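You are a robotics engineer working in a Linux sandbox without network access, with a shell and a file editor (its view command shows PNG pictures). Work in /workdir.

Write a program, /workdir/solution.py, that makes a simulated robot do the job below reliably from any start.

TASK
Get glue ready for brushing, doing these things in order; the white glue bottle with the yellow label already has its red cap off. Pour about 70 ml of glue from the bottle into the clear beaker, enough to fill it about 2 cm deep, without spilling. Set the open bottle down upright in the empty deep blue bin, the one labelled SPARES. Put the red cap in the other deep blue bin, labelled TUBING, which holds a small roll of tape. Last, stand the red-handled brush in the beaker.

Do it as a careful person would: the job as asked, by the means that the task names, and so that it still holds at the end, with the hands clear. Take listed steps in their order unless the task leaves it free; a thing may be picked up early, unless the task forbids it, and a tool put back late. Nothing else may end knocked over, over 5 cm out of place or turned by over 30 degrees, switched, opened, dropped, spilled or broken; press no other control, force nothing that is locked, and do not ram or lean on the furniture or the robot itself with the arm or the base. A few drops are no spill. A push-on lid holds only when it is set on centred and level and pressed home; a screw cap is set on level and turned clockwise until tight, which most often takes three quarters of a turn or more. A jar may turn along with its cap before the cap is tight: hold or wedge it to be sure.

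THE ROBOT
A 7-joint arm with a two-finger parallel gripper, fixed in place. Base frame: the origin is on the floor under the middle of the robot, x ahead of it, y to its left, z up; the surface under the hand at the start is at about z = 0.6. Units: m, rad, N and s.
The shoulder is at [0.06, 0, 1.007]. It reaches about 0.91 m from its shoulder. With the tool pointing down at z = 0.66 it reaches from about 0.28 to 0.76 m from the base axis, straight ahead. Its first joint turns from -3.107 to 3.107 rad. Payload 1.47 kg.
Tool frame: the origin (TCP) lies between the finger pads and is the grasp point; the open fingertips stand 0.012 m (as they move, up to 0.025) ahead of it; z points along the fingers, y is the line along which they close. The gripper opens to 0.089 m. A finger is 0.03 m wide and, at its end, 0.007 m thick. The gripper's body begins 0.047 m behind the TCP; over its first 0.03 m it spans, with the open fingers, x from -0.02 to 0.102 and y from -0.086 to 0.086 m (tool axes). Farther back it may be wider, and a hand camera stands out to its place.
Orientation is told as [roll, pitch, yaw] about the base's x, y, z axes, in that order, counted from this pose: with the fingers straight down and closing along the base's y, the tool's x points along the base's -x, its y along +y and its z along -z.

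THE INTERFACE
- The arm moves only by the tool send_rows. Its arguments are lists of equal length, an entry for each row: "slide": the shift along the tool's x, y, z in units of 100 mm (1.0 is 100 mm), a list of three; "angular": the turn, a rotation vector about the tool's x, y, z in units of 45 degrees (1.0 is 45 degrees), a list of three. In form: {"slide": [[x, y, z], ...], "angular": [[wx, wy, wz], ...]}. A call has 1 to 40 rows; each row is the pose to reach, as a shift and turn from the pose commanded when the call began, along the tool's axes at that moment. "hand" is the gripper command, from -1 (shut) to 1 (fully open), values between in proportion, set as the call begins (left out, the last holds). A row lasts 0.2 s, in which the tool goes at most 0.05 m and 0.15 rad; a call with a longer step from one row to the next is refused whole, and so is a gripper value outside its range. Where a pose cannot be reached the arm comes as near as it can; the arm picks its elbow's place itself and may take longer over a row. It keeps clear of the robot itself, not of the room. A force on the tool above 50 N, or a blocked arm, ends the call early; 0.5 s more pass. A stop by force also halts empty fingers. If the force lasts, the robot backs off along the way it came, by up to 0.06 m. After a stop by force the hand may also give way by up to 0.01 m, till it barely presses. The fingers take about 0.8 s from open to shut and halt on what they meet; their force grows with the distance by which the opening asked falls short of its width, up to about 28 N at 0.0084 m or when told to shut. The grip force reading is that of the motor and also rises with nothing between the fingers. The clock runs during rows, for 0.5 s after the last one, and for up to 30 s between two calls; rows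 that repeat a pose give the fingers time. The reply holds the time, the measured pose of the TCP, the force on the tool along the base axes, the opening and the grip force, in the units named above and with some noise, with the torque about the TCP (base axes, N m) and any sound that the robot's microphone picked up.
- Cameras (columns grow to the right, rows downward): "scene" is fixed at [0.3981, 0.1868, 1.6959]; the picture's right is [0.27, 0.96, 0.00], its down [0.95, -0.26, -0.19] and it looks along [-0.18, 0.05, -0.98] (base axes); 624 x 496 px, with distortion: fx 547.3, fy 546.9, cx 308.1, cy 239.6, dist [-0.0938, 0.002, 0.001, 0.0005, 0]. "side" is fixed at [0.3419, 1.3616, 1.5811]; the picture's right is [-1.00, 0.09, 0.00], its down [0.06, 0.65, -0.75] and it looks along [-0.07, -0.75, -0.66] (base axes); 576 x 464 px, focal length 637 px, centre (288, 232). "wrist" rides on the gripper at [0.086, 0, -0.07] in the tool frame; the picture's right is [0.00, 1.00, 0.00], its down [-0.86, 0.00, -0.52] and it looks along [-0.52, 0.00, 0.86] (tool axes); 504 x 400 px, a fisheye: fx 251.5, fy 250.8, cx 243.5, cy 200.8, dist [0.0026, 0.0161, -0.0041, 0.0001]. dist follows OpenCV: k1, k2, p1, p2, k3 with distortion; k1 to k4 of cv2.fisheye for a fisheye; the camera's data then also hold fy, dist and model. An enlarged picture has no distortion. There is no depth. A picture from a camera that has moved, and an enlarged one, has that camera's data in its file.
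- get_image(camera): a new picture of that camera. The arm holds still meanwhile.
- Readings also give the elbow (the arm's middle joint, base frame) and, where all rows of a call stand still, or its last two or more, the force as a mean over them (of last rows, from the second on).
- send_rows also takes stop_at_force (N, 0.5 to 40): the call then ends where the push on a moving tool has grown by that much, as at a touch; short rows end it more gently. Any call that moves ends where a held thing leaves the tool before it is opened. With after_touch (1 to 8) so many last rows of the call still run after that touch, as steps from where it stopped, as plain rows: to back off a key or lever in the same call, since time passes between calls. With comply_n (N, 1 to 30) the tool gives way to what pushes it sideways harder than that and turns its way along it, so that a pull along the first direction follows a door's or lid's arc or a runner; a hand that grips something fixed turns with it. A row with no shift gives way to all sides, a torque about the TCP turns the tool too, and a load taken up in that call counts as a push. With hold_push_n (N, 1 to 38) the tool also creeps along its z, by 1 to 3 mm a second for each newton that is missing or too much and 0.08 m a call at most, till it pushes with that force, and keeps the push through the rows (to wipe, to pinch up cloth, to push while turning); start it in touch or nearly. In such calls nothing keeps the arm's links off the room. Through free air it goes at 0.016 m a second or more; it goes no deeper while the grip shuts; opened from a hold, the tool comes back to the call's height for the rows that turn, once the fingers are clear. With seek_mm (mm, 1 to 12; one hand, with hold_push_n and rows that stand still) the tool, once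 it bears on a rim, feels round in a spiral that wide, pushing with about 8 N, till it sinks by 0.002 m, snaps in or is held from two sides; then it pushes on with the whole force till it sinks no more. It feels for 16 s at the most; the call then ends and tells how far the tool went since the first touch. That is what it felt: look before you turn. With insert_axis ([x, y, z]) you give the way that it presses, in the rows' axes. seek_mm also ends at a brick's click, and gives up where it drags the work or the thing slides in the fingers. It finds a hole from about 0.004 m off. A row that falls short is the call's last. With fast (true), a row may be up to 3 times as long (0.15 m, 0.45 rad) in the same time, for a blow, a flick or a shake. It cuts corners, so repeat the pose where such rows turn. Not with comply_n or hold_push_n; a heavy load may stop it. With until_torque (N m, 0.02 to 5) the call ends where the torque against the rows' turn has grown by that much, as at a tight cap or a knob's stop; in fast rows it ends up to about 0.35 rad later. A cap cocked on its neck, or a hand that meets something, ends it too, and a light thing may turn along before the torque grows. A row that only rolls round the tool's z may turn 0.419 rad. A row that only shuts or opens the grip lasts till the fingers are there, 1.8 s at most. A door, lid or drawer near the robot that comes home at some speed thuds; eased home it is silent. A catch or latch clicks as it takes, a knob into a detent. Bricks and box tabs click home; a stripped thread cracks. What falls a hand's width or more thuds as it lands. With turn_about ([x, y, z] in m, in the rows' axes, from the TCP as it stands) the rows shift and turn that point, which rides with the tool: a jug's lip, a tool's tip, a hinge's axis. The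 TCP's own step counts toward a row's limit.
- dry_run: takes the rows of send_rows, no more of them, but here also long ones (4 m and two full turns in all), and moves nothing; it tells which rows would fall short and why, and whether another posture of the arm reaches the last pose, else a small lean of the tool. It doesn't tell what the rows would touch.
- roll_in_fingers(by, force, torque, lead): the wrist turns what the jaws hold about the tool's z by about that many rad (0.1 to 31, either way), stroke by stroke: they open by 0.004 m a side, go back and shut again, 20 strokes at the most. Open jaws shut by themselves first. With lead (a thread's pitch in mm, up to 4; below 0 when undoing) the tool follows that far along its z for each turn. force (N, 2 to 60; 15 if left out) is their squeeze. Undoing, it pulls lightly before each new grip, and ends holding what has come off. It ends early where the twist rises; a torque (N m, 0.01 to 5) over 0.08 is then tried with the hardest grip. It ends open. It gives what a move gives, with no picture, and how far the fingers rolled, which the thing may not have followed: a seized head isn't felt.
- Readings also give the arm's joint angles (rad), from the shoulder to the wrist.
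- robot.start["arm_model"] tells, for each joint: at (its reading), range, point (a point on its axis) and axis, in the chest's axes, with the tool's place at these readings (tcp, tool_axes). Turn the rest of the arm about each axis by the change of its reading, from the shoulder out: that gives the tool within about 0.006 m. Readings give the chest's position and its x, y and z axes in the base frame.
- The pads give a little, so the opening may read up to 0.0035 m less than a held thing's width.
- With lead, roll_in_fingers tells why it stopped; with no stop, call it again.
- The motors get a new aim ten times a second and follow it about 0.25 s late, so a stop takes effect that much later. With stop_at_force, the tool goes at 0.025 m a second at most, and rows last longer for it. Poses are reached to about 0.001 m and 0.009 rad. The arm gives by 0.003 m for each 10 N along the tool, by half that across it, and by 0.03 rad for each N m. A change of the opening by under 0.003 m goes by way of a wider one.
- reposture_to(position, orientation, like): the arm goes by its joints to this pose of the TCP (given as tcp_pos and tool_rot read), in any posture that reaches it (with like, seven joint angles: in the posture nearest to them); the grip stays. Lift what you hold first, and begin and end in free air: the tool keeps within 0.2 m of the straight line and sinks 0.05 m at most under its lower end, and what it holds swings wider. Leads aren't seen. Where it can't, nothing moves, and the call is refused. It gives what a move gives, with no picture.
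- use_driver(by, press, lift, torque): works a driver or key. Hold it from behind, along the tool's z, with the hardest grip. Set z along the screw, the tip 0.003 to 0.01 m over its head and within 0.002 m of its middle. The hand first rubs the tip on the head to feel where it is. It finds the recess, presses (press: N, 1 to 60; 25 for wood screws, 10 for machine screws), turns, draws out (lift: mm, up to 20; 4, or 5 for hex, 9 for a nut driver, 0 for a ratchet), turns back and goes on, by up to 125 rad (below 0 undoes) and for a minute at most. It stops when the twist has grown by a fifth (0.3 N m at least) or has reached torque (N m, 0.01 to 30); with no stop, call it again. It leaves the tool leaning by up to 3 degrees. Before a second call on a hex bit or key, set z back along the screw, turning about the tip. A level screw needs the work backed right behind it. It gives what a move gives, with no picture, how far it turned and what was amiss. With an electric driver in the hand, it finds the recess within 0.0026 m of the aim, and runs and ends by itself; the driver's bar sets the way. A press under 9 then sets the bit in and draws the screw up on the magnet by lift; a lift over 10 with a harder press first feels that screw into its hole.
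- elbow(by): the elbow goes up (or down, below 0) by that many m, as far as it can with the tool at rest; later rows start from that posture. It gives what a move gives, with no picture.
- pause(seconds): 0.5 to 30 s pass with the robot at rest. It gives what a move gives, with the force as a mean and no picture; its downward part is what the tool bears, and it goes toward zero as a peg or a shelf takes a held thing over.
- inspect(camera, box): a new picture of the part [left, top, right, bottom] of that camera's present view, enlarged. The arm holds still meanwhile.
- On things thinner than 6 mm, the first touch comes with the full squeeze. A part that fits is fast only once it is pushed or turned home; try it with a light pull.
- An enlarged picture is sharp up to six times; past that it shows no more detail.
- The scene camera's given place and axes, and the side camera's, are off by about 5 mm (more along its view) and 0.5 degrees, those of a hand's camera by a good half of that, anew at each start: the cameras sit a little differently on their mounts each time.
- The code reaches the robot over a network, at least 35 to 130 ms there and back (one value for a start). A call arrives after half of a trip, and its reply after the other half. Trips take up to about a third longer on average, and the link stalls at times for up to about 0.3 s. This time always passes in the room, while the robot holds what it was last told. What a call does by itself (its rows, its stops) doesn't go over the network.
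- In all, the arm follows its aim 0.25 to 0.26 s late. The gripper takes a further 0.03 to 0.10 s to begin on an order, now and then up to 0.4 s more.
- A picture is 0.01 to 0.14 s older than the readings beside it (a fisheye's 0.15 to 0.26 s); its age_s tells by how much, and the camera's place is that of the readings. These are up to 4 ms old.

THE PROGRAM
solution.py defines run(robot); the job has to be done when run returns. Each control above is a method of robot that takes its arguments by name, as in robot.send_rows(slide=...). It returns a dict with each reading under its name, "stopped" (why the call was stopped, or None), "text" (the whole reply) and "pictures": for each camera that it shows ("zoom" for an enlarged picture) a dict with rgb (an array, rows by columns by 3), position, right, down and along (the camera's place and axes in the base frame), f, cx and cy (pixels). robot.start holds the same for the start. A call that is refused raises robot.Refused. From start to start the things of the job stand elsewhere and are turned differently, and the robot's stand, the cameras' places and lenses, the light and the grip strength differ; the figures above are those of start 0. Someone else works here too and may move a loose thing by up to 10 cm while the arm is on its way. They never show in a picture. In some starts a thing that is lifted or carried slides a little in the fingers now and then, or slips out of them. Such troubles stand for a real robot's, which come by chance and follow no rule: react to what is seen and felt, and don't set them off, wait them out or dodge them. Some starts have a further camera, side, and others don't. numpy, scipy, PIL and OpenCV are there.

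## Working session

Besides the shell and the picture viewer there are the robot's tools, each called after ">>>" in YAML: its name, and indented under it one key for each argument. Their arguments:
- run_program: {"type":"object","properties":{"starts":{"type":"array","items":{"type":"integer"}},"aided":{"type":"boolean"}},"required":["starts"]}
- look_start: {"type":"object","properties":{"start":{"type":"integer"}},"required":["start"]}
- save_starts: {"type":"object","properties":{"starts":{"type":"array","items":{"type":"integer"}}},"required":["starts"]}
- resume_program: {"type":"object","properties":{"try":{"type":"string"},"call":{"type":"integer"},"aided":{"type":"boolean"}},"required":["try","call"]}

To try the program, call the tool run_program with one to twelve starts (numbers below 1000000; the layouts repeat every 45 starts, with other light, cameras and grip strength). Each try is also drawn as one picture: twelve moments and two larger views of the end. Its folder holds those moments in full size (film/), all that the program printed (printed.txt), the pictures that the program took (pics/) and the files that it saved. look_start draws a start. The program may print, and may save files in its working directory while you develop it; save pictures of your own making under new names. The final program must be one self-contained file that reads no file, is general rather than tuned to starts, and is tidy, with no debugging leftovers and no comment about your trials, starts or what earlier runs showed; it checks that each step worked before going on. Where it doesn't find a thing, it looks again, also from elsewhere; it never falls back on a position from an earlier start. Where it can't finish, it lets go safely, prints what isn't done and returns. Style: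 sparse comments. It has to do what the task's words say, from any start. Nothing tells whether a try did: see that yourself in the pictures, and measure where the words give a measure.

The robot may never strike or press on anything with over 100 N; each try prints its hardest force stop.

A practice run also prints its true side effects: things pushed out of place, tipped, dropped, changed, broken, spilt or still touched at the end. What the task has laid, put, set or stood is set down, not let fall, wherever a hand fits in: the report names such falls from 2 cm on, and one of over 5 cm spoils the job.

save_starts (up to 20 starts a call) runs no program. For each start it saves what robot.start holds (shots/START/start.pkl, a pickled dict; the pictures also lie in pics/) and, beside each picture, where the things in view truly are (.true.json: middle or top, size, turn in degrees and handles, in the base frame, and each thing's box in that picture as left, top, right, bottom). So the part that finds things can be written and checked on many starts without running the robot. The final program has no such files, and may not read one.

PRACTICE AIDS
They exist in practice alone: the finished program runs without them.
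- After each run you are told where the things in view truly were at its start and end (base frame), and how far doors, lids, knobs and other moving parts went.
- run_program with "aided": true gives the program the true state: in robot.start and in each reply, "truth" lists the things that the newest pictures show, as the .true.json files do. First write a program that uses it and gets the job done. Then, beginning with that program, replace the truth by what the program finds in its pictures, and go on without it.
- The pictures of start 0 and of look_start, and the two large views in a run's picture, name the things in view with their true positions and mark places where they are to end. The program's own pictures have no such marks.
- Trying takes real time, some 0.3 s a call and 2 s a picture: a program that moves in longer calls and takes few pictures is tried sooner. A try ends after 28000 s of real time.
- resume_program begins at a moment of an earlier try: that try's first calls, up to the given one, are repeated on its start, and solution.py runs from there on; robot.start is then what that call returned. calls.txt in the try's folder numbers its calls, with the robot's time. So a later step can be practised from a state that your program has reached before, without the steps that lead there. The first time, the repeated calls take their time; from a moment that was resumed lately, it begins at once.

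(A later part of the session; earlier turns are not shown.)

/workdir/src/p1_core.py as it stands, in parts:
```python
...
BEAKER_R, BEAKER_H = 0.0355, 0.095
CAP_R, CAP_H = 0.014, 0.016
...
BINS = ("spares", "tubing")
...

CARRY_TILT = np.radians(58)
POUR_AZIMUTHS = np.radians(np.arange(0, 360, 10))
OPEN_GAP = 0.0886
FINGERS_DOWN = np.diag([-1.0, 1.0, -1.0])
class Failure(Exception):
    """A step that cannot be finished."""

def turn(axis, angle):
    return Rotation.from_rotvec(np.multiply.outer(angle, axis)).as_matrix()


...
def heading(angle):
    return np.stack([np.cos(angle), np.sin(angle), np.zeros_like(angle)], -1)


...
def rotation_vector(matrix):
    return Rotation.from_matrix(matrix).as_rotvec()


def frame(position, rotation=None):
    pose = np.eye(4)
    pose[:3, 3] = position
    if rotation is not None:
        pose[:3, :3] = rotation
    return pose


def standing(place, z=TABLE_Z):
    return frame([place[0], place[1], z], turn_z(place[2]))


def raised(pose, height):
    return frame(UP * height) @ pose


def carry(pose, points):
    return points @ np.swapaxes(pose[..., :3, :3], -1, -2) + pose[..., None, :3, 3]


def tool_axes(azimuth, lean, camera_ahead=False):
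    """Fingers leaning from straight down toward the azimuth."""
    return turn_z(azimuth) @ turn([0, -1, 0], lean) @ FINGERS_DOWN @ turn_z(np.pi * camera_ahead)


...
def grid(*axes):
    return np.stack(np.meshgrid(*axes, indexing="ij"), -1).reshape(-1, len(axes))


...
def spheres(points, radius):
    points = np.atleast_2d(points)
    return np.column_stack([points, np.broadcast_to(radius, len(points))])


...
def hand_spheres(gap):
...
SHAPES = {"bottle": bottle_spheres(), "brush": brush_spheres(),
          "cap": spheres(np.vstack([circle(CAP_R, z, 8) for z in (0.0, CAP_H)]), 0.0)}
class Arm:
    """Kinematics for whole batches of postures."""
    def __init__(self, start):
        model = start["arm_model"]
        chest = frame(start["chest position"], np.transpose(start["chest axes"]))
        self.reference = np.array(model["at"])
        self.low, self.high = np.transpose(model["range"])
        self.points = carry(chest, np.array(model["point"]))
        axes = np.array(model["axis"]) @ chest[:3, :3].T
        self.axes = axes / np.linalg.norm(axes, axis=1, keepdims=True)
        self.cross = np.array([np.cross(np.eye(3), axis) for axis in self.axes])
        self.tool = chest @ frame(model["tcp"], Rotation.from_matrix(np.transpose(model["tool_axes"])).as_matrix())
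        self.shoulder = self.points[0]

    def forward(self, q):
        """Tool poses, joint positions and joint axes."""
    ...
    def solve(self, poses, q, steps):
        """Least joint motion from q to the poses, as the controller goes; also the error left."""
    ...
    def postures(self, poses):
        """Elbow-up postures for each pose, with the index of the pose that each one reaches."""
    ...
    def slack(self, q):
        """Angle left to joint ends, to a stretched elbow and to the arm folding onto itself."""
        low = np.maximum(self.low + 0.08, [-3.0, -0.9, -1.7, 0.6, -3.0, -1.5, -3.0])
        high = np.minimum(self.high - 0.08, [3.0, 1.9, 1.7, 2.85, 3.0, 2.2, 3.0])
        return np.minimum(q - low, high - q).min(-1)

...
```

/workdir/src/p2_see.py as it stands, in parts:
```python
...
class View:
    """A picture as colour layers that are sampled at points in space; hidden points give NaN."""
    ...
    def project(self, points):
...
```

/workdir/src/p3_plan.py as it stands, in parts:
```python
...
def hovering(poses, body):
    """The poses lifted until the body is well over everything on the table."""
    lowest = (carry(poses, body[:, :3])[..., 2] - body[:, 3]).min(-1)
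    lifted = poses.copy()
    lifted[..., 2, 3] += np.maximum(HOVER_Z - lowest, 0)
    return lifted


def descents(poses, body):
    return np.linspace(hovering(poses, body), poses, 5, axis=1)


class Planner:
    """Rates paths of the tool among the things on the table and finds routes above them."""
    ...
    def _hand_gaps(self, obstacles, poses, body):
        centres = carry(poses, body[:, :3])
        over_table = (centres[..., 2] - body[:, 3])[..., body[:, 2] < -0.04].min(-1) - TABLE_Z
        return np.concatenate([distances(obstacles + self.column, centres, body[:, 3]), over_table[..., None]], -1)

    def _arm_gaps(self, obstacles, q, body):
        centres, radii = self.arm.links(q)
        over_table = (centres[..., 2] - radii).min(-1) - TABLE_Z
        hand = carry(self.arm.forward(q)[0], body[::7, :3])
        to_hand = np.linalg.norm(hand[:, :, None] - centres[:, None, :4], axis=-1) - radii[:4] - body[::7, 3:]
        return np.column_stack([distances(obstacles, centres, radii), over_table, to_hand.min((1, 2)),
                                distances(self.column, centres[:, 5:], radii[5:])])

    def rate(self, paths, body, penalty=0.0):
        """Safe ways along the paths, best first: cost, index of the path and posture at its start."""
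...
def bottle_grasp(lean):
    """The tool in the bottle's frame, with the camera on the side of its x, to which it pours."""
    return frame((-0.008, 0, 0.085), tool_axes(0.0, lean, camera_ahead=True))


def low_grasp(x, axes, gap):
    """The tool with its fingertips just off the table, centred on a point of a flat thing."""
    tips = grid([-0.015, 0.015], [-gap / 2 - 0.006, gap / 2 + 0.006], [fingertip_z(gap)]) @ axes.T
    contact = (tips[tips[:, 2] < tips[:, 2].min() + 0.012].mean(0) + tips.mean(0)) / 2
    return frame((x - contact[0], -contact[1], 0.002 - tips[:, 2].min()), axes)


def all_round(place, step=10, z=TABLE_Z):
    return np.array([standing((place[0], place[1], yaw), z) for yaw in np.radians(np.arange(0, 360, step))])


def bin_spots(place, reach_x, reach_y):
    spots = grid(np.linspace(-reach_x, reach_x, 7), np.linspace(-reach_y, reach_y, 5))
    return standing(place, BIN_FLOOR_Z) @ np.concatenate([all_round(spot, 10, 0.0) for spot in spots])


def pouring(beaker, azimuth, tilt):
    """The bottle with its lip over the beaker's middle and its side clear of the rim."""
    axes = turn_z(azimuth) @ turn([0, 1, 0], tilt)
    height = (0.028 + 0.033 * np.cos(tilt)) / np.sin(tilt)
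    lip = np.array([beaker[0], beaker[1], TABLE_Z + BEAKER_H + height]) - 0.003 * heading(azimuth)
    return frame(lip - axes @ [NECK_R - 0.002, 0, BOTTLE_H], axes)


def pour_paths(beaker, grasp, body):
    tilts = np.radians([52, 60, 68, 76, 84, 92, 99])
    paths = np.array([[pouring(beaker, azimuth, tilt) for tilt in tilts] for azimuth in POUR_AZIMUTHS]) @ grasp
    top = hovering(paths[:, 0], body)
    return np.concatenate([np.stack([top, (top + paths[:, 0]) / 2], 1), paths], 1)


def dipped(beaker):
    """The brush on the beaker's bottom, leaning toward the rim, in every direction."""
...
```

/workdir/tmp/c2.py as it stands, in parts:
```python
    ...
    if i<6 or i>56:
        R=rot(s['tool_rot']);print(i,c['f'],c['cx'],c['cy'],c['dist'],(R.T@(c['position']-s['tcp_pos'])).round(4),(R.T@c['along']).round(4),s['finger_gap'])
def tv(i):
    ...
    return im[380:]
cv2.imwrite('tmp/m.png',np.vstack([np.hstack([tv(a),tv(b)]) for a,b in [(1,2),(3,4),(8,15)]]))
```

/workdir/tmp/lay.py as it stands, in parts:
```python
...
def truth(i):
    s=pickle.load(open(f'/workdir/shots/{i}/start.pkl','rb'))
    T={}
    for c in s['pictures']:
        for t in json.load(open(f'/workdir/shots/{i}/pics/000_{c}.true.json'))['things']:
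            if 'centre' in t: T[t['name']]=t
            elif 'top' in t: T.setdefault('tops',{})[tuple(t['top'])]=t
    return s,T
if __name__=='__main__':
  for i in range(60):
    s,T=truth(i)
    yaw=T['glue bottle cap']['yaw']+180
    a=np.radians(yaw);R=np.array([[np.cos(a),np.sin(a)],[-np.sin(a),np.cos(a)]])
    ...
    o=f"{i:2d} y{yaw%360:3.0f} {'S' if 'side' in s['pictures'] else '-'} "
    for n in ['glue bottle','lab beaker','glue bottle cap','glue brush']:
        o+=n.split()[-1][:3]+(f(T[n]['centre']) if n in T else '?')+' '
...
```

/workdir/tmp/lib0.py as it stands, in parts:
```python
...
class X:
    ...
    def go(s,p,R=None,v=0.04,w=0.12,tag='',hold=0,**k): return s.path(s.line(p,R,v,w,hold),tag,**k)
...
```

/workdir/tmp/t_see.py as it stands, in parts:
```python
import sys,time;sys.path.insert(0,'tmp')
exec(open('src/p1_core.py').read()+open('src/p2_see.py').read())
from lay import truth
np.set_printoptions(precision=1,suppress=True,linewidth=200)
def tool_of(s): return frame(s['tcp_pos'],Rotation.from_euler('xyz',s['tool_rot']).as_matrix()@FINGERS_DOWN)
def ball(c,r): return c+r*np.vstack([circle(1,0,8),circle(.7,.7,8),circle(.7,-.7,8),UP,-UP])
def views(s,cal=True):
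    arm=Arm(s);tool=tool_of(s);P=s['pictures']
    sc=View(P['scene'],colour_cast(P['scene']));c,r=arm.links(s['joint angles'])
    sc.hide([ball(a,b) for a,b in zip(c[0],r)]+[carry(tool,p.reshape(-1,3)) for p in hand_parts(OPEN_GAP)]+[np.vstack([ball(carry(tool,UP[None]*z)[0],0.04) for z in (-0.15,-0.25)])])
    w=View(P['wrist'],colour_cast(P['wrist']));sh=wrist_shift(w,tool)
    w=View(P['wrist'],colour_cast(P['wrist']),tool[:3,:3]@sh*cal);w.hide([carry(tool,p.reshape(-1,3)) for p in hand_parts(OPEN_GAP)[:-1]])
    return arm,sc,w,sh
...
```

```bash
cd /workdir; cat > src/p4_drive.py <<'EOF'

class Driver:
    """The robot's controls in terms of poses, with its latest readings."""

    def __init__(self, robot):
        self.robot, self.arm = robot, Arm(robot.start)
        self._note(robot.start)

    def _note(self, reply):
        axes = Rotation.from_euler("xyz", reply["tool_rot"]).as_matrix() @ FINGERS_DOWN
        self.pose, self.q, self.gap = frame(reply["tcp_pos"], axes), np.array(reply["joint angles"]), reply["finger_gap"]
        return reply

    def move(self, *poses, step=0.025, spin=0.08, **options):
        """Goes straight through the poses; returns why it ended early, or None."""
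        rows = [self.pose]
        for pose in poses:
            last = rows[-1]
            shift, twist = pose[:3, 3] - last[:3, 3], rotation_vector(pose[:3, :3] @ last[:3, :3].T)
            count = int(max(np.linalg.norm(shift) / step, np.linalg.norm(twist) / spin)) + 1
            rows += [frame(last[:3, 3] + share * shift, turn(twist, share) @ last[:3, :3])
                     for share in np.arange(1, count + 1) / count]
        rows = np.array(rows[1:] + rows[-1:])
        for part in np.array_split(rows, len(rows) // 40 + 1):
            relative = np.linalg.inv(self.pose) @ part
            reply = self._note(self.robot.send_rows(
                slide=(relative[:, :3, 3] / 0.1).tolist(),
                angular=(rotation_vector(relative[:, :3, :3]) / (np.pi / 4)).tolist(), **options))
            if reply["stopped"] or "out of reach" in reply["text"]:
                return reply["stopped"] or "out of reach"
        return None

    def reposture(self, goal):
        """Goes straight in joint space; returns why it ended early, or None."""
        for q in np.linspace(self.q, goal, int(np.abs(goal - self.q).max() / 0.6) + 2)[1:]:
            pose = self.arm.forward(q)[0][0]
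            angles = Rotation.from_matrix(pose[:3, :3] @ FINGERS_DOWN).as_euler("xyz")
            try:
                reply = self._note(self.robot.reposture_to(position=pose[:3, 3].tolist(), orientation=angles.tolist(),
                                                           like=q.tolist()))
            except self.robot.Refused as refusal:
                return str(refusal)
            if reply["stopped"] or np.abs(self.q - q).max() > 0.15:
                return reply["stopped"] or "another posture was taken"
        return None

    def grip(self, gap):
        still = [[0.0, 0.0, 0.0]] * 3
        self._note(self.robot.send_rows(slide=still, angular=still, hand=float(np.clip(2 * gap / OPEN_GAP - 1, -1, 1))))

    def load(self, *spans):
        """The mean weight on the tool over pauses of so many seconds."""
        weights = [-self._note(self.robot.pause(seconds=seconds))["mean force"][2] for seconds in spans]
        return float(np.average(weights, weights=spans))

    def picture(self, camera):
        return self.robot.get_image(camera=camera)["pictures"][camera]
EOF
cat > src/p6_job.py <<'EOF'

class Job:
    def __init__(self, robot):
        self.driver = Driver(robot)
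        self.scene = Scene(self.driver, robot.start["pictures"])
        self.places = self.scene.places
        self.full_weight = None

    def planner(self, without=None):
        places = {name: place for name, place in self.places.items() if name != without or name in BINS}
        return Planner(self.driver.arm, self.scene.table, places)

    def body(self, opening):
        if self.scene.held is None:
            return hand_spheres(opening)
        return body_with(self.scene.held, self.scene.grasp, opening)

    def check(self, stop):
        held = self.scene.held
        if held and self.driver.gap < 0.5 * WIDTHS[held]:
            self.scene.let_go()
            raise Setback(f"the {held} slipped out of the fingers")
        if stop:
            raise Setback(f"the arm stopped: {stop}")

    def move(self, *poses, **options):
        self.check(self.driver.move(*poses, **options))

    def travel(self, paths, body, target=None, penalty=0.0):
        """Goes to the start of the best path that the arm can get to, and returns its index."""
        planner = self.planner(target)
        upright = self.scene.grasp[2, :3] if self.scene.held == "bottle" else None
        ways = planner.rate(paths, body, penalty)
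        ways.sort(key=lambda way: way[0] + 0.04 * np.linalg.norm(way[2] - self.driver.q))
        for _, index, posture in ways[:40:4]:
            for stop in planner.route(self.driver.q, posture, body, upright) or []:
                refusal = self.driver.reposture(stop)
                self.check(None)
                if refusal:
                    break
            if np.abs(self.driver.q - posture).max() < 0.15:
                return index
        raise Setback(f"there is no safe way to the {target or 'viewpoint'}")

    def reach(self, target, paths, opening, penalty=0.0):
        """Gets over the target on one of paths(body), anew for as long as a look shows that things have moved."""
        for _ in range(6):
            body = self.body(opening)
            index = self.travel(paths(body), body, target, penalty)
            if self.unchanged(target):
                return lambda: paths(body)[index]
        raise Setback(f"the {target} keeps moving")

    def unchanged(self, target):
        moved = self.scene.look("wrist")
        if target not in self.places:
            self.search(target)
        return not moved

    def search(self, *names):
        """Looks from one viewpoint after another until all the things named are found."""
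        for x, y, azimuth in VIEWPOINTS:
            self.rise()
            body = self.body(OPEN_GAP if self.scene.held is None else WIDTHS[self.scene.held])
            self.travel(viewpoints(self.scene.table, x, y, azimuth), body)
            self.scene.look("wrist")
            self.scene.look("scene")
            if all(self.scene.is_sure(name) for name in names):
                return
        raise Failure("cannot find the " + " and the ".join(n for n in names if not self.scene.is_sure(n)))

    def rise(self):
        above = hovering(self.driver.pose, self.body(round(max(self.driver.gap, 0.0), 2)))
        if above[2, 3] > self.driver.pose[2, 3] + 0.015:
            self.move(above)

    def pick(self, name, grasps, opening, penalties):
        def paths(body):
            place = self.places[name]
            poses = standing(place)[None] if name == "brush" else all_round(place)
            return descents((poses[:, None] @ grasps).reshape(-1, 4, 4), body)

        self.driver.grip(opening)
        path = self.reach(name, paths, opening, np.resize(penalties, len(paths(hand_spheres(opening)))))
        if name != "bottle":
            self.move(raised(path()[-1], 0.06), stop_at_force=8)
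            if not self.unchanged(name):
                raise Setback(f"the {name} has moved")
        goal = path()[-1]
        self.move(raised(goal, min(0.06 if name != "bottle" else 0.1, self.driver.pose[2, 3] - goal[2, 3])))
        self.move(goal, step=0.004, stop_at_force=8)
        self.driver.grip(0.0)
        if abs(self.driver.gap - WIDTHS[name]) > 0.3 * WIDTHS[name] + 0.002:
            self.driver.grip(opening)
            raise Setback(f"the fingers missed the {name}")
        self.scene.take(name)
        self.rise()
        self.scene.look("wrist")

    def put(self, target, spots, opening):
        """Sets the held thing down at the best of spots() and lets go."""
        name = self.scene.held
        path = self.reach(target, lambda body: descents(spots() @ self.scene.grasp, body), opening)
        if target == "beaker":
            self.move(raised(path()[-1], BEAKER_H + 0.015), stop_at_force=4)
            if not self.unchanged(target):
                raise Setback("the beaker has moved")
        goal = path()[-1]
        self.move(raised(goal, self.driver.pose[2, 3] - goal[2, 3]))
        touch = (self.driver.move(raised(goal, 0.012), step=0.005, stop_at_force=4)
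                 or self.driver.move(raised(goal, -0.015), step=0.001, stop_at_force=3))
        self.check(None)
        if not touch or self.driver.pose[2, 3] > goal[2, 3] + 0.018:
            raise Setback(f"the {name} did not come down where it should")
        self.driver.grip(opening)
        self.scene.let_go(set_down=True)
        self.rise()

    def best_cost(self, paths, body, target):
        ways = self.planner(target).rate(paths, body)
        return ways[0][0] if ways else np.inf

    def put_cost(self, name, grasp, spots, opening, target):
        body = body_with(name, grasp, opening)
        return self.best_cost(descents(spots @ grasp, body), body, target)

    def bottle_spots(self):
        return bin_spots(self.places["spares"], 0.06, 0.03)

    def take_bottle(self):
        if self.scene.held == "bottle":
            return
        grasps = np.array([bottle_grasp(lean) for lean in np.radians([30, 37, 45])])
        penalties = []
        for grasp in grasps:
            body = body_with("bottle", grasp, BOTTLE_RELEASE)
            penalties.append(self.best_cost(pour_paths(self.places["beaker"], grasp, body), body, "beaker")
                             + self.put_cost("bottle", grasp, self.bottle_spots(), BOTTLE_RELEASE, "spares"))
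        self.pick("bottle", grasps, 0.08, np.array(penalties))

    def pour(self):
        self.take_bottle()
        if self.full_weight is None:
            self.full_weight = self.driver.load(30, 30)
        path = self.reach("beaker", lambda body: pour_paths(self.places["beaker"], self.scene.grasp, body), 0.052)
        lip = (path()[-1] @ np.linalg.inv(self.scene.grasp))[:3, 2]
        azimuth = np.arctan2(lip[1], lip[0])

        def tip_to(*tilts):
            self.move(*[pouring(self.places["beaker"], azimuth, np.radians(tilt)) @ self.scene.grasp for tilt in tilts],
                      step=0.015, spin=0.04)

        tip_to(52, 60)
        if not self.unchanged("beaker"):
            tip_to(52)
            raise Setback("the beaker has moved")
        tilt, poured = 72.0, 0.0
        tip_to(66, tilt)
        while poured < POUR_ML - 4 and tilt < 99:
            tilt += np.clip((POUR_ML - poured) / 14, 0.8, 4)
            tip_to(tilt)
            self.driver.load(4)
            poured = (self.full_weight - self.driver.load(20 if poured > 15 else 8)) / NEWTON_PER_ML
            self.scene.look("wrist")
            print(f"tilt {tilt:.1f} poured {poured:.1f}")
        tip_to(80, 70, 60, 52)
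        poured = (self.full_weight - self.driver.load(30, 30)) / NEWTON_PER_ML
        print(f"full {self.full_weight:.3f} poured {poured:.1f}")
        self.rise()

    def stow_bottle(self):
        self.take_bottle()
        self.put("spares", self.bottle_spots, BOTTLE_RELEASE)
        self.scene.look("wrist")

    def stow_cap(self):
        def spots():
            return bin_spots(self.places["tubing"], 0.075, 0.036)

        if self.scene.held != "cap":
            leans = np.radians([0, 15, 30])
            grasps = np.array([low_grasp(0.0, tool_axes(0.0, lean, True), 2 * CAP_R) for lean in leans])
            penalties = [self.put_cost("cap", grasp, spots(), CAP_RELEASE, "tubing") for grasp in grasps]
            self.pick("cap", grasps, 0.05, penalties + 0.3 * leans)
        self.put("tubing", spots, CAP_RELEASE)
        self.scene.look("wrist")

    def stand_brush(self):
        def dips():
            return dipped(self.places["beaker"])

        def dip_cost(grasp):
            return self.put_cost("brush", grasp, dips(), BRUSH_RELEASE, "beaker")

        for _ in range(3):
            if self.scene.held != "brush":
                grasps, penalties = [], []
                for lean, camera_ahead in BRUSH_LEANS:
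                    axes = tool_axes(0.0, np.radians(lean), camera_ahead)
                    cost = min(dip_cost(low_grasp(-0.058, axes, 0.022)), 1.5) if lean >= 0 else 1.5
                    for roll in np.radians([0, -8, 8, -16, 16]):
                        grasps.append(low_grasp(-0.058, turn([1, 0, 0], roll) @ axes, 0.022))
                        penalties.append(cost + 3 * abs(roll) + 0.003 * abs(lean - 30))
                self.pick("brush", np.array(grasps), 0.042, np.array(penalties))
            if np.isfinite(dip_cost(self.scene.grasp)):
                self.put("beaker", dips, BRUSH_RELEASE)
                self.scene.look("wrist")
                return
            self.put("table", lambda: handy_spots(self.scene.table), BRUSH_RELEASE)
        raise Setback("the brush cannot be held so that it goes into the beaker")

    def attempt(self, step):
        for _ in range(5):
            try:
                self.rise()
                return step()
            except Setback as setback:
                reason = setback
                print("Trying again:", reason)
        raise Failure(reason)

    def do(self):
        self.search(*THINGS)
        for step in self.pour, self.stow_bottle, self.stow_cap, self.stand_brush:
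            self.attempt(step)


def run(robot):
    Job(robot).do()
EOF
cat >> src/p3_plan.py <<'EOF'


def handy_spots(table):
    """Places on the near half of the table for the brush, with its bristles away from the robot."""
    spots = grid(np.arange(0.2, 0.41, 0.05), np.arange(0.05, 0.36, 0.03), np.radians(np.arange(-45, 46, 15)))
    return standing(table) @ np.array([standing(spot, 0.0) for spot in spots])


def viewpoints(table, x, y, azimuth):
    """Poses from which the hand camera looks at a spot of the table from about the azimuth given."""
    spot = carry(standing(table), np.array([[x, y, 0.0]]))[0]
    poses = []
    for swing, lean in product([0.0, -0.4, 0.4, -0.8, 0.8], [0.0, -0.15]):
        axes = tool_axes(table[2] + azimuth + swing, lean)
        poses.append(frame(spot - axes @ (CAMERA_AT + 0.42 * CAMERA_ALONG), axes))
    return np.array(poses)[:, None]


def body_with(name, grasp, opening):
    shape = SHAPES[name]
    return np.vstack([hand_spheres(opening), spheres(carry(np.linalg.inv(grasp), shape[:, :3]), shape[:, 3])])
EOF
python - <<'EOF'
s=open('/workdir/src/p1_core.py').read()
s=s.replace("CARRY_TILT =","""THINGS = ("bottle", "beaker", "cap", "brush", *BINS, "tape")
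WIDTHS = {"bottle": 0.052, "cap": 0.027, "brush": 0.021}
BOTTLE_RELEASE, CAP_RELEASE, BRUSH_RELEASE = 0.066, 0.036, 0.05
BRUSH_LEANS = [(55, True), (42, True), (30, True), (18, True), (5, True), (10, False), (-10, True),
               (-20, False), (-35, False), (-50, False)]
VIEWPOINTS = [(0.25, 0.45, 0.6), (0.33, 0.17, 0.0), (0.45, 0.17, 0.0), (0.2, 0.17, -1.2), (0.3, 0.2, 1.6), (0.3, 0.45, 2.0)]
POUR_ML, NEWTON_PER_ML = 70.0, 0.0101
CAMERA_AT, CAMERA_ALONG = np.array([0.086, 0.0, -0.07]), np.array([-0.4, 0.0, 0.92])
CARRY_TILT =""")
s=s.replace('''def turn(axis''','''class Setback(Failure):
    """Something went wrong that a fresh attempt may mend."""


def turn(axis''',1)
open('/workdir/src/p1_core.py','w').write(s)
EOF
cat > tmp/fake.py <<'EOF'
import sys,time,pickle,json;sys.path.insert(0,'tmp')
from lay import truth
exec(''.join(open('src/'+f).read() for f in ['p1_core.py','p2_see.py','p3_plan.py','p4_drive.py','p6_job.py']))
np.set_printoptions(precision=2,suppress=True,linewidth=200)
TABLES={**pickle.load(open('tmp/tables0.pkl','rb')),**pickle.load(open('tmp/tables30.pkl','rb'))}
def true_places(T):
    P={}
    for n,k in dict(bottle='glue bottle',beaker='lab beaker',cap='glue bottle cap',brush='glue brush').items():
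        P[n]=np.array([*T[k]['centre'][:2],np.radians(T[k]['yaw'])])
    a=np.radians(T['glue bottle cap']['yaw']+180)
    b=sorted(T['tops'].values(),key=lambda t:np.dot(t['top'][:2],[np.cos(a),np.sin(a)]))
    for n,t in zip(('tubing','spares'),b): P[n]=np.array([*t['top'][:2],np.radians(t['yaw']-90)])
    P['tape']=P['tubing']+0.06*heading(P['tubing'][2])
    return P
class Fake:
    class Refused(Exception): pass
    def __init__(s,start):
        s.start=start;s.arm=Arm(start);s.q=np.array(start['joint angles']);s.gap=OPEN_GAP;s.n=0;s.w=1.66;s.job=None
    def out(s,stopped=None,text=''):
        s.n+=1;p=s.arm.forward(s.q)[0][0]
        return {'tcp_pos':p[:3,3],'tool_rot':Rotation.from_matrix(p[:3,:3]@FINGERS_DOWN).as_euler('xyz'),'joint angles':s.q.copy(),'finger_gap':s.gap,'stopped':stopped,'text':text,'mean force':[0,0,-s.w]}
    def send_rows(s,slide,angular,hand=None,stop_at_force=None):
        p=s.arm.forward(s.q)[0][0];sc=s.job.scene
        if hand is not None:
            s.gap=(hand+1)*OPEN_GAP/2
            if hand==-1: s.gap=WIDTHS[min(WIDTHS,key=lambda n:np.hypot(*(sc.places[n][:2]-p[:2,3])))]
        for a,b in zip(slide,angular):
            t=p@frame(np.array(a)*0.1,turn(np.array(b),np.pi/4))
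            q,e=s.arm.solve(t,s.q,5);s.q=q[0]
            if e[0]>1e-3 or s.arm.slack(s.q)<-0.08: return s.out(None,'out of reach')
            if sc.held:
                o=t@np.linalg.inv(sc.grasp)
                if stop_at_force and carry(o,SHAPES[sc.held][:,:3])[:,2].min()<0.601: return s.out('force')
                if sc.held=='bottle': s.w=min(s.w,1.66-0.065*(np.degrees(np.arccos(o[2,2]))-81))
        return s.out()
    def reposture_to(s,position,orientation,like): s.q=np.array(like);return s.out()
    def pause(s,seconds): return s.out()
class Scene:
    def __init__(s,driver,pictures):
        s.driver=driver;s.places=dict(PL);s.table=TAB;s.held=None;s.grasp=None
    def look(s,cam): return False
    def is_sure(s,n): return True
    def take(s,n):
        p=s.places.pop(n);t=s.driver.pose
        if n!='brush': p=np.array([p[0],p[1],np.arctan2(t[1,0],t[0,0])])
        s.held=n;s.grasp=np.linalg.inv(standing(p))@t
        if n=='brush':
            y=s.grasp[:3,1];roll=np.arctan(y[2]/y[1]);c=np.array([0,0,.006]);s.grasp=frame(c)@frame([0,0,0],turn([1,0,0],-roll))@frame(-c)@s.grasp
        z=s.grasp[:3,2];LOG.append('%s L%.0f'%(n,np.degrees(np.arctan2(z[0],-z[2]))))
    def let_go(s,set_down=False):
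        o=s.driver.pose@np.linalg.inv(s.grasp)
        if o[2,2]>.9: s.places[s.held]=np.array([o[0,3],o[1,3],np.arctan2(o[1,0],o[0,0])])
        s.held=None
_travel=Job.travel
def travel(s,paths,body,target=None,penalty=0.0):
    i=_travel(s,paths,body,target,penalty);pl=s.planner(target);q=s.driver.q;m=[9,9,9]
    for p in paths[i]:
        q=s.driver.arm.solve(p,q,5)[0];ob=pl.furniture+pl.things
        m=np.minimum(m,[pl._hand_gaps(ob,p[None],body).min(),pl._arm_gaps(ob,q,body).min(),pl.arm.slack(q)[0]/10])
    LOG.append('%s(%d,%d,%.2f)'%(str(target)[:4],m[0]*1000,m[1]*1000,m[2]*10));return i
Job.travel=travel
_route=Planner.route
def route(s,*a):
    r=_route(s,*a)
    if r is None or len(r)>1: LOG.append('[%s]'%(r and len(r)))
    return r
Planner.route=route
import builtins
def print(*a,**k):
    if str(a[0]).startswith('Try'): LOG.append('!%s!'%a[1])
if __name__=='__main__':
  for i in eval(sys.argv[1]):
    st,T=truth(i);PL=true_places(T);TAB=TABLES[i];LOG=[];t0=time.time()
    r=Fake(st);r.job=Job(r)
    try: r.job.do()
    except Failure as e: LOG.append('FAIL %s'%e)
    builtins.print(i,' '.join(LOG),'n%d t%.0f'%(r.n,time.time()-t0),flush=True)
EOF
export OMP_NUM_THREADS=1 OPENBLAS_NUM_THREADS=1; python tmp/fake.py 'range(3)'
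```

```text
0 None(125,47,0.73) bott(75,81,0.32) bottle L30 beak(29,85,0.68) spar(14,79,0.98) cap(6,113,0.27) cap L15 tubi(9,64,0.59) brus(61,151,0.29) brush L5 [2] beak(67,141,0.47) n98 t9
1 None(125,95,0.81) bott(51,143,0.48) bottle L30 [2] beak(67,87,0.76) spar(14,65,1.00) cap(69,94,0.29) cap L-0 tubi(7,104,0.26) !there is no safe way to the brush! !there is no safe way to the brush! !there is no safe way to the brush! !there is no safe way to the brush! !there is no safe way to the brush! FAIL there is no safe way to the brush n74 t13
2 None(139,109,0.63) !there is no safe way to the bottle! !there is no safe way to the bottle! !there is no safe way to the bottle! !there is no safe way to the bottle! !there is no safe way to the bottle! FAIL there is no safe way to the bottle n6 t11/workdir/tmp/fake.py:34: RuntimeWarning: invalid value encountered in arccos
  if sc.held=='bottle': s.w=min(s.w,1.66-0.065*(np.degrees(np.arccos(o[2,2]))-81))
```

```bash
cd /workdir; export OMP_NUM_THREADS=1 OPENBLAS_NUM_THREADS=1; cat > tmp/d1.py <<'EOF'
exec(open('tmp/fake.py').read().split("if __name__")[0])
P=builtins.print
i=int(sys.argv[1]);st,T=truth(i);PL=true_places(T);TAB=TABLES[i];LOG=[]
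r=Fake(st);j=r.job=Job(r)
for L in [30,37,45]:
    g=bottle_grasp(np.radians(L));body=body_with('bottle',g,0.066)
    pp=pour_paths(PL['beaker'],g,body)
    P(L,j.best_cost(pp,body,'beaker'),j.put_cost('bottle',g,j.bottle_spots(),0.066,'spares'),j.best_cost(descents(all_round(PL['bottle'])@g,hand_spheres(.08)),hand_spheres(.08),'bottle'))
    pl=j.planner('beaker');ob=pl.furniture+pl.things
    if L==30:
      for k in range(0,36,2):
        gaps=pl._hand_gaps(ob,pp[k],body).min(0);q,_=pl.arm.postures(pp[k,:1]);o=''
        for qq in q:
            m=[9,9,0]
            for p in pp[k]:
                qq,e=pl.arm.solve(p,qq,5);a=pl._arm_gaps(ob,qq,body)[0]
                if a.min()<m[0]: m[0]=a.min();w=a.argmin()
                m[1]=min(m[1],pl.arm.slack(qq)[0]);m[2]=max(m[2],e[0])
            o+=' (%d@%d %.2f %.3f)'%(m[0]*1000,w,m[1],m[2])
        P((k*10-round(np.degrees(TAB[2]))+180)%360-180,'%d@%d'%(gaps.min()*1000,gaps.argmin()),o)
P(st['arm_model']['range'])
EOF
python tmp/d1.py 2
```

```text
30 inf 0.44927776891335885 0.007664378326902791
-45 0@0  (105@5 -0.29 0.105) (131@5 -0.22 0.106) (147@5 -0.21 0.095)
-25 0@3  (110@5 -0.24 0.134) (131@5 -0.21 0.128) (139@5 -0.21 0.130)
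-5 -6@0  (112@5 -0.30 0.149) (117@4 -0.59 0.147) (136@5 -0.22 0.157)
15 -6@0  (124@5 -0.26 0.150)
35 -3@0  (98@4 -0.55 0.140) (98@4 -0.54 0.140) (91@4 -0.57 0.139)
55 0@3  (94@5 -0.42 0.115) (98@5 -0.43 0.116) (95@5 -0.48 0.107)
75 0@3  (69@5 -0.22 0.063) (74@5 -0.25 0.067) (80@15 -0.60 0.063)
95 0@0  (49@15 -0.14 0.000) (57@15 -0.22 0.000) (61@15 -0.28 0.001)
115 0@3  (27@5 0.34 0.000) (65@5 0.63 0.000) (85@16 0.60 0.000)
135 0@3  (7@5 0.23 0.000) (40@5 0.67 0.000) (84@16 0.73 0.000)
155 0@0  (-19@16 0.24 0.000) (11@5 0.23 0.000) (110@16 0.78 0.000)
175 0@0  (26@16 0.18 0.000) (127@5 0.24 0.000)
-165 0@0  (80@5 0.02 0.013) (27@16 0.00 0.000) (78@6 0.07 0.000)
-145 0@0  (82@5 0.62 0.000) (86@16 0.22 0.000) (49@6 0.05 0.000)
-125 0@0  (85@5 0.75 0.000) (122@5 0.54 0.000) (64@7 0.19 0.000)
-105 0@3  (89@5 0.69 0.000) (107@7 0.71 0.000) (71@7 0.31 0.000)
-85 0@0  (94@5 0.26 0.000) (118@7 0.29 0.000) (105@7 0.33 0.000)
-65 0@3  (100@5 -0.38 0.043) (124@7 -0.24 0.055) (95@4 -0.59 0.047)
37 1.2982484913005492 inf 0.010144524492125367
45 0.985857748827878 inf 0.016633955580280062
[[-3.05433, 3.05433], [-2.02458, 2.05949], [-3.05433, 3.05433], [-0.05236, 3.15905], [-3.05433, 3.05433], [-1.65806, 3.10669], [-3.05433, 3.05433]]
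```

```bash
cd /workdir; export OMP_NUM_THREADS=1 OPENBLAS_NUM_THREADS=1; cat > tmp/d2.py <<'EOF'
exec(open('tmp/fake.py').read().split("if __name__")[0])
P=builtins.print
ims=[]
for i in eval(sys.argv[1]):
    st,T=truth(i);PL=true_places(T);TAB=TABLES[i]
    inv=np.linalg.inv(standing(TAB))
    P(i,{n:carry(inv,np.array([[*t['centre']]]))[0].round(3).tolist() for n,t in T.items() if n!='tops' and not n.startswith('glue')})
    v=View(st['pictures']['scene'],(0,0))
    g=grid(np.arange(-0.05,0.7,0.002),np.arange(-0.05,0.75,0.002),[0.07])
    px=v.project(carry(standing(TAB),g)).reshape(375,400,2).astype(np.float32)
    im=cv2.remap(st['pictures']['scene']['rgb'],px,None,cv2.INTER_LINEAR)
    f=lambda x,y:(int((y+.05)/.002),int((x+.05)/.002))
    cv2.rectangle(im,f(TRAY[0],TRAY[2]),f(TRAY[1],TRAY[3]),(255,0,0),1)
    cv2.putText(im,str(i),(5,25),0,0.9,(255,255,0),2)
    ims.append(im)
n=4;im=np.vstack([np.hstack(ims[k:k+n]) for k in range(0,len(ims),n)])
cv2.imwrite('tmp/m.png',im[...,::-1])
EOF
python tmp/d2.py '[0,1,2,3,5,13,14,22,26,28,37,42]'
```

```text
0 {'lab beaker': [0.265, 0.306, 0.047], 'tubing bin': [0.103, 0.51, 0.062], 'spares bin': [0.296, 0.523, 0.062], 'insulating tape': [0.103, 0.57, 0.013], 'maroon dust sheet': [0.014, 0.703, 0.07]}
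1 {'lab beaker': [0.343, 0.039, 0.047], 'tubing bin': [0.106, 0.339, 0.062]}
2 {'lab beaker': [0.416, 0.304, 0.047]}
3 {'lab beaker': [0.514, 0.257, 0.047]}
5 {'lab beaker': [0.31, 0.127, 0.047], 'tubing bin': [0.102, 0.456, 0.062], 'insulating tape': [0.103, 0.516, 0.013], 'maroon dust sheet': [0.015, 0.703, 0.07], 'spares bin': [0.297, 0.388, 0.062]}
13 {'lab beaker': [0.288, 0.158, 0.047]}
14 {'lab beaker': [0.475, 0.141, 0.047], 'tubing bin': [0.105, 0.425, 0.062], 'spares bin': [0.276, 0.425, 0.062]}
22 {'lab beaker': [0.38, 0.266, 0.047]}
26 {'lab beaker': [0.42, 0.055, 0.047], 'tubing bin': [0.062, 0.4, 0.062], 'insulating tape': [0.063, 0.46, 0.013], 'spares bin': [0.232, 0.506, 0.062]}
28 {'lab beaker': [0.281, 0.066, 0.047], 'tubing bin': [0.099, 0.347, 0.062], 'insulating tape': [0.099, 0.407, 0.013], 'spares bin': [0.321, 0.44, 0.062], 'maroon dust sheet': [0.009, 0.687, 0.07]}
37 {'lab beaker': [0.264, 0.132, 0.047], 'tubing bin': [0.105, 0.354, 0.062]}
42 {'lab beaker': [0.466, 0.035, 0.047], 'tubing bin': [0.135, 0.401, 0.062], 'insulating tape': [0.134, 0.461, 0.013], 'maroon dust sheet': [0.01, 0.701, 0.07], 'spares bin': [0.301, 0.481, 0.062]}
```

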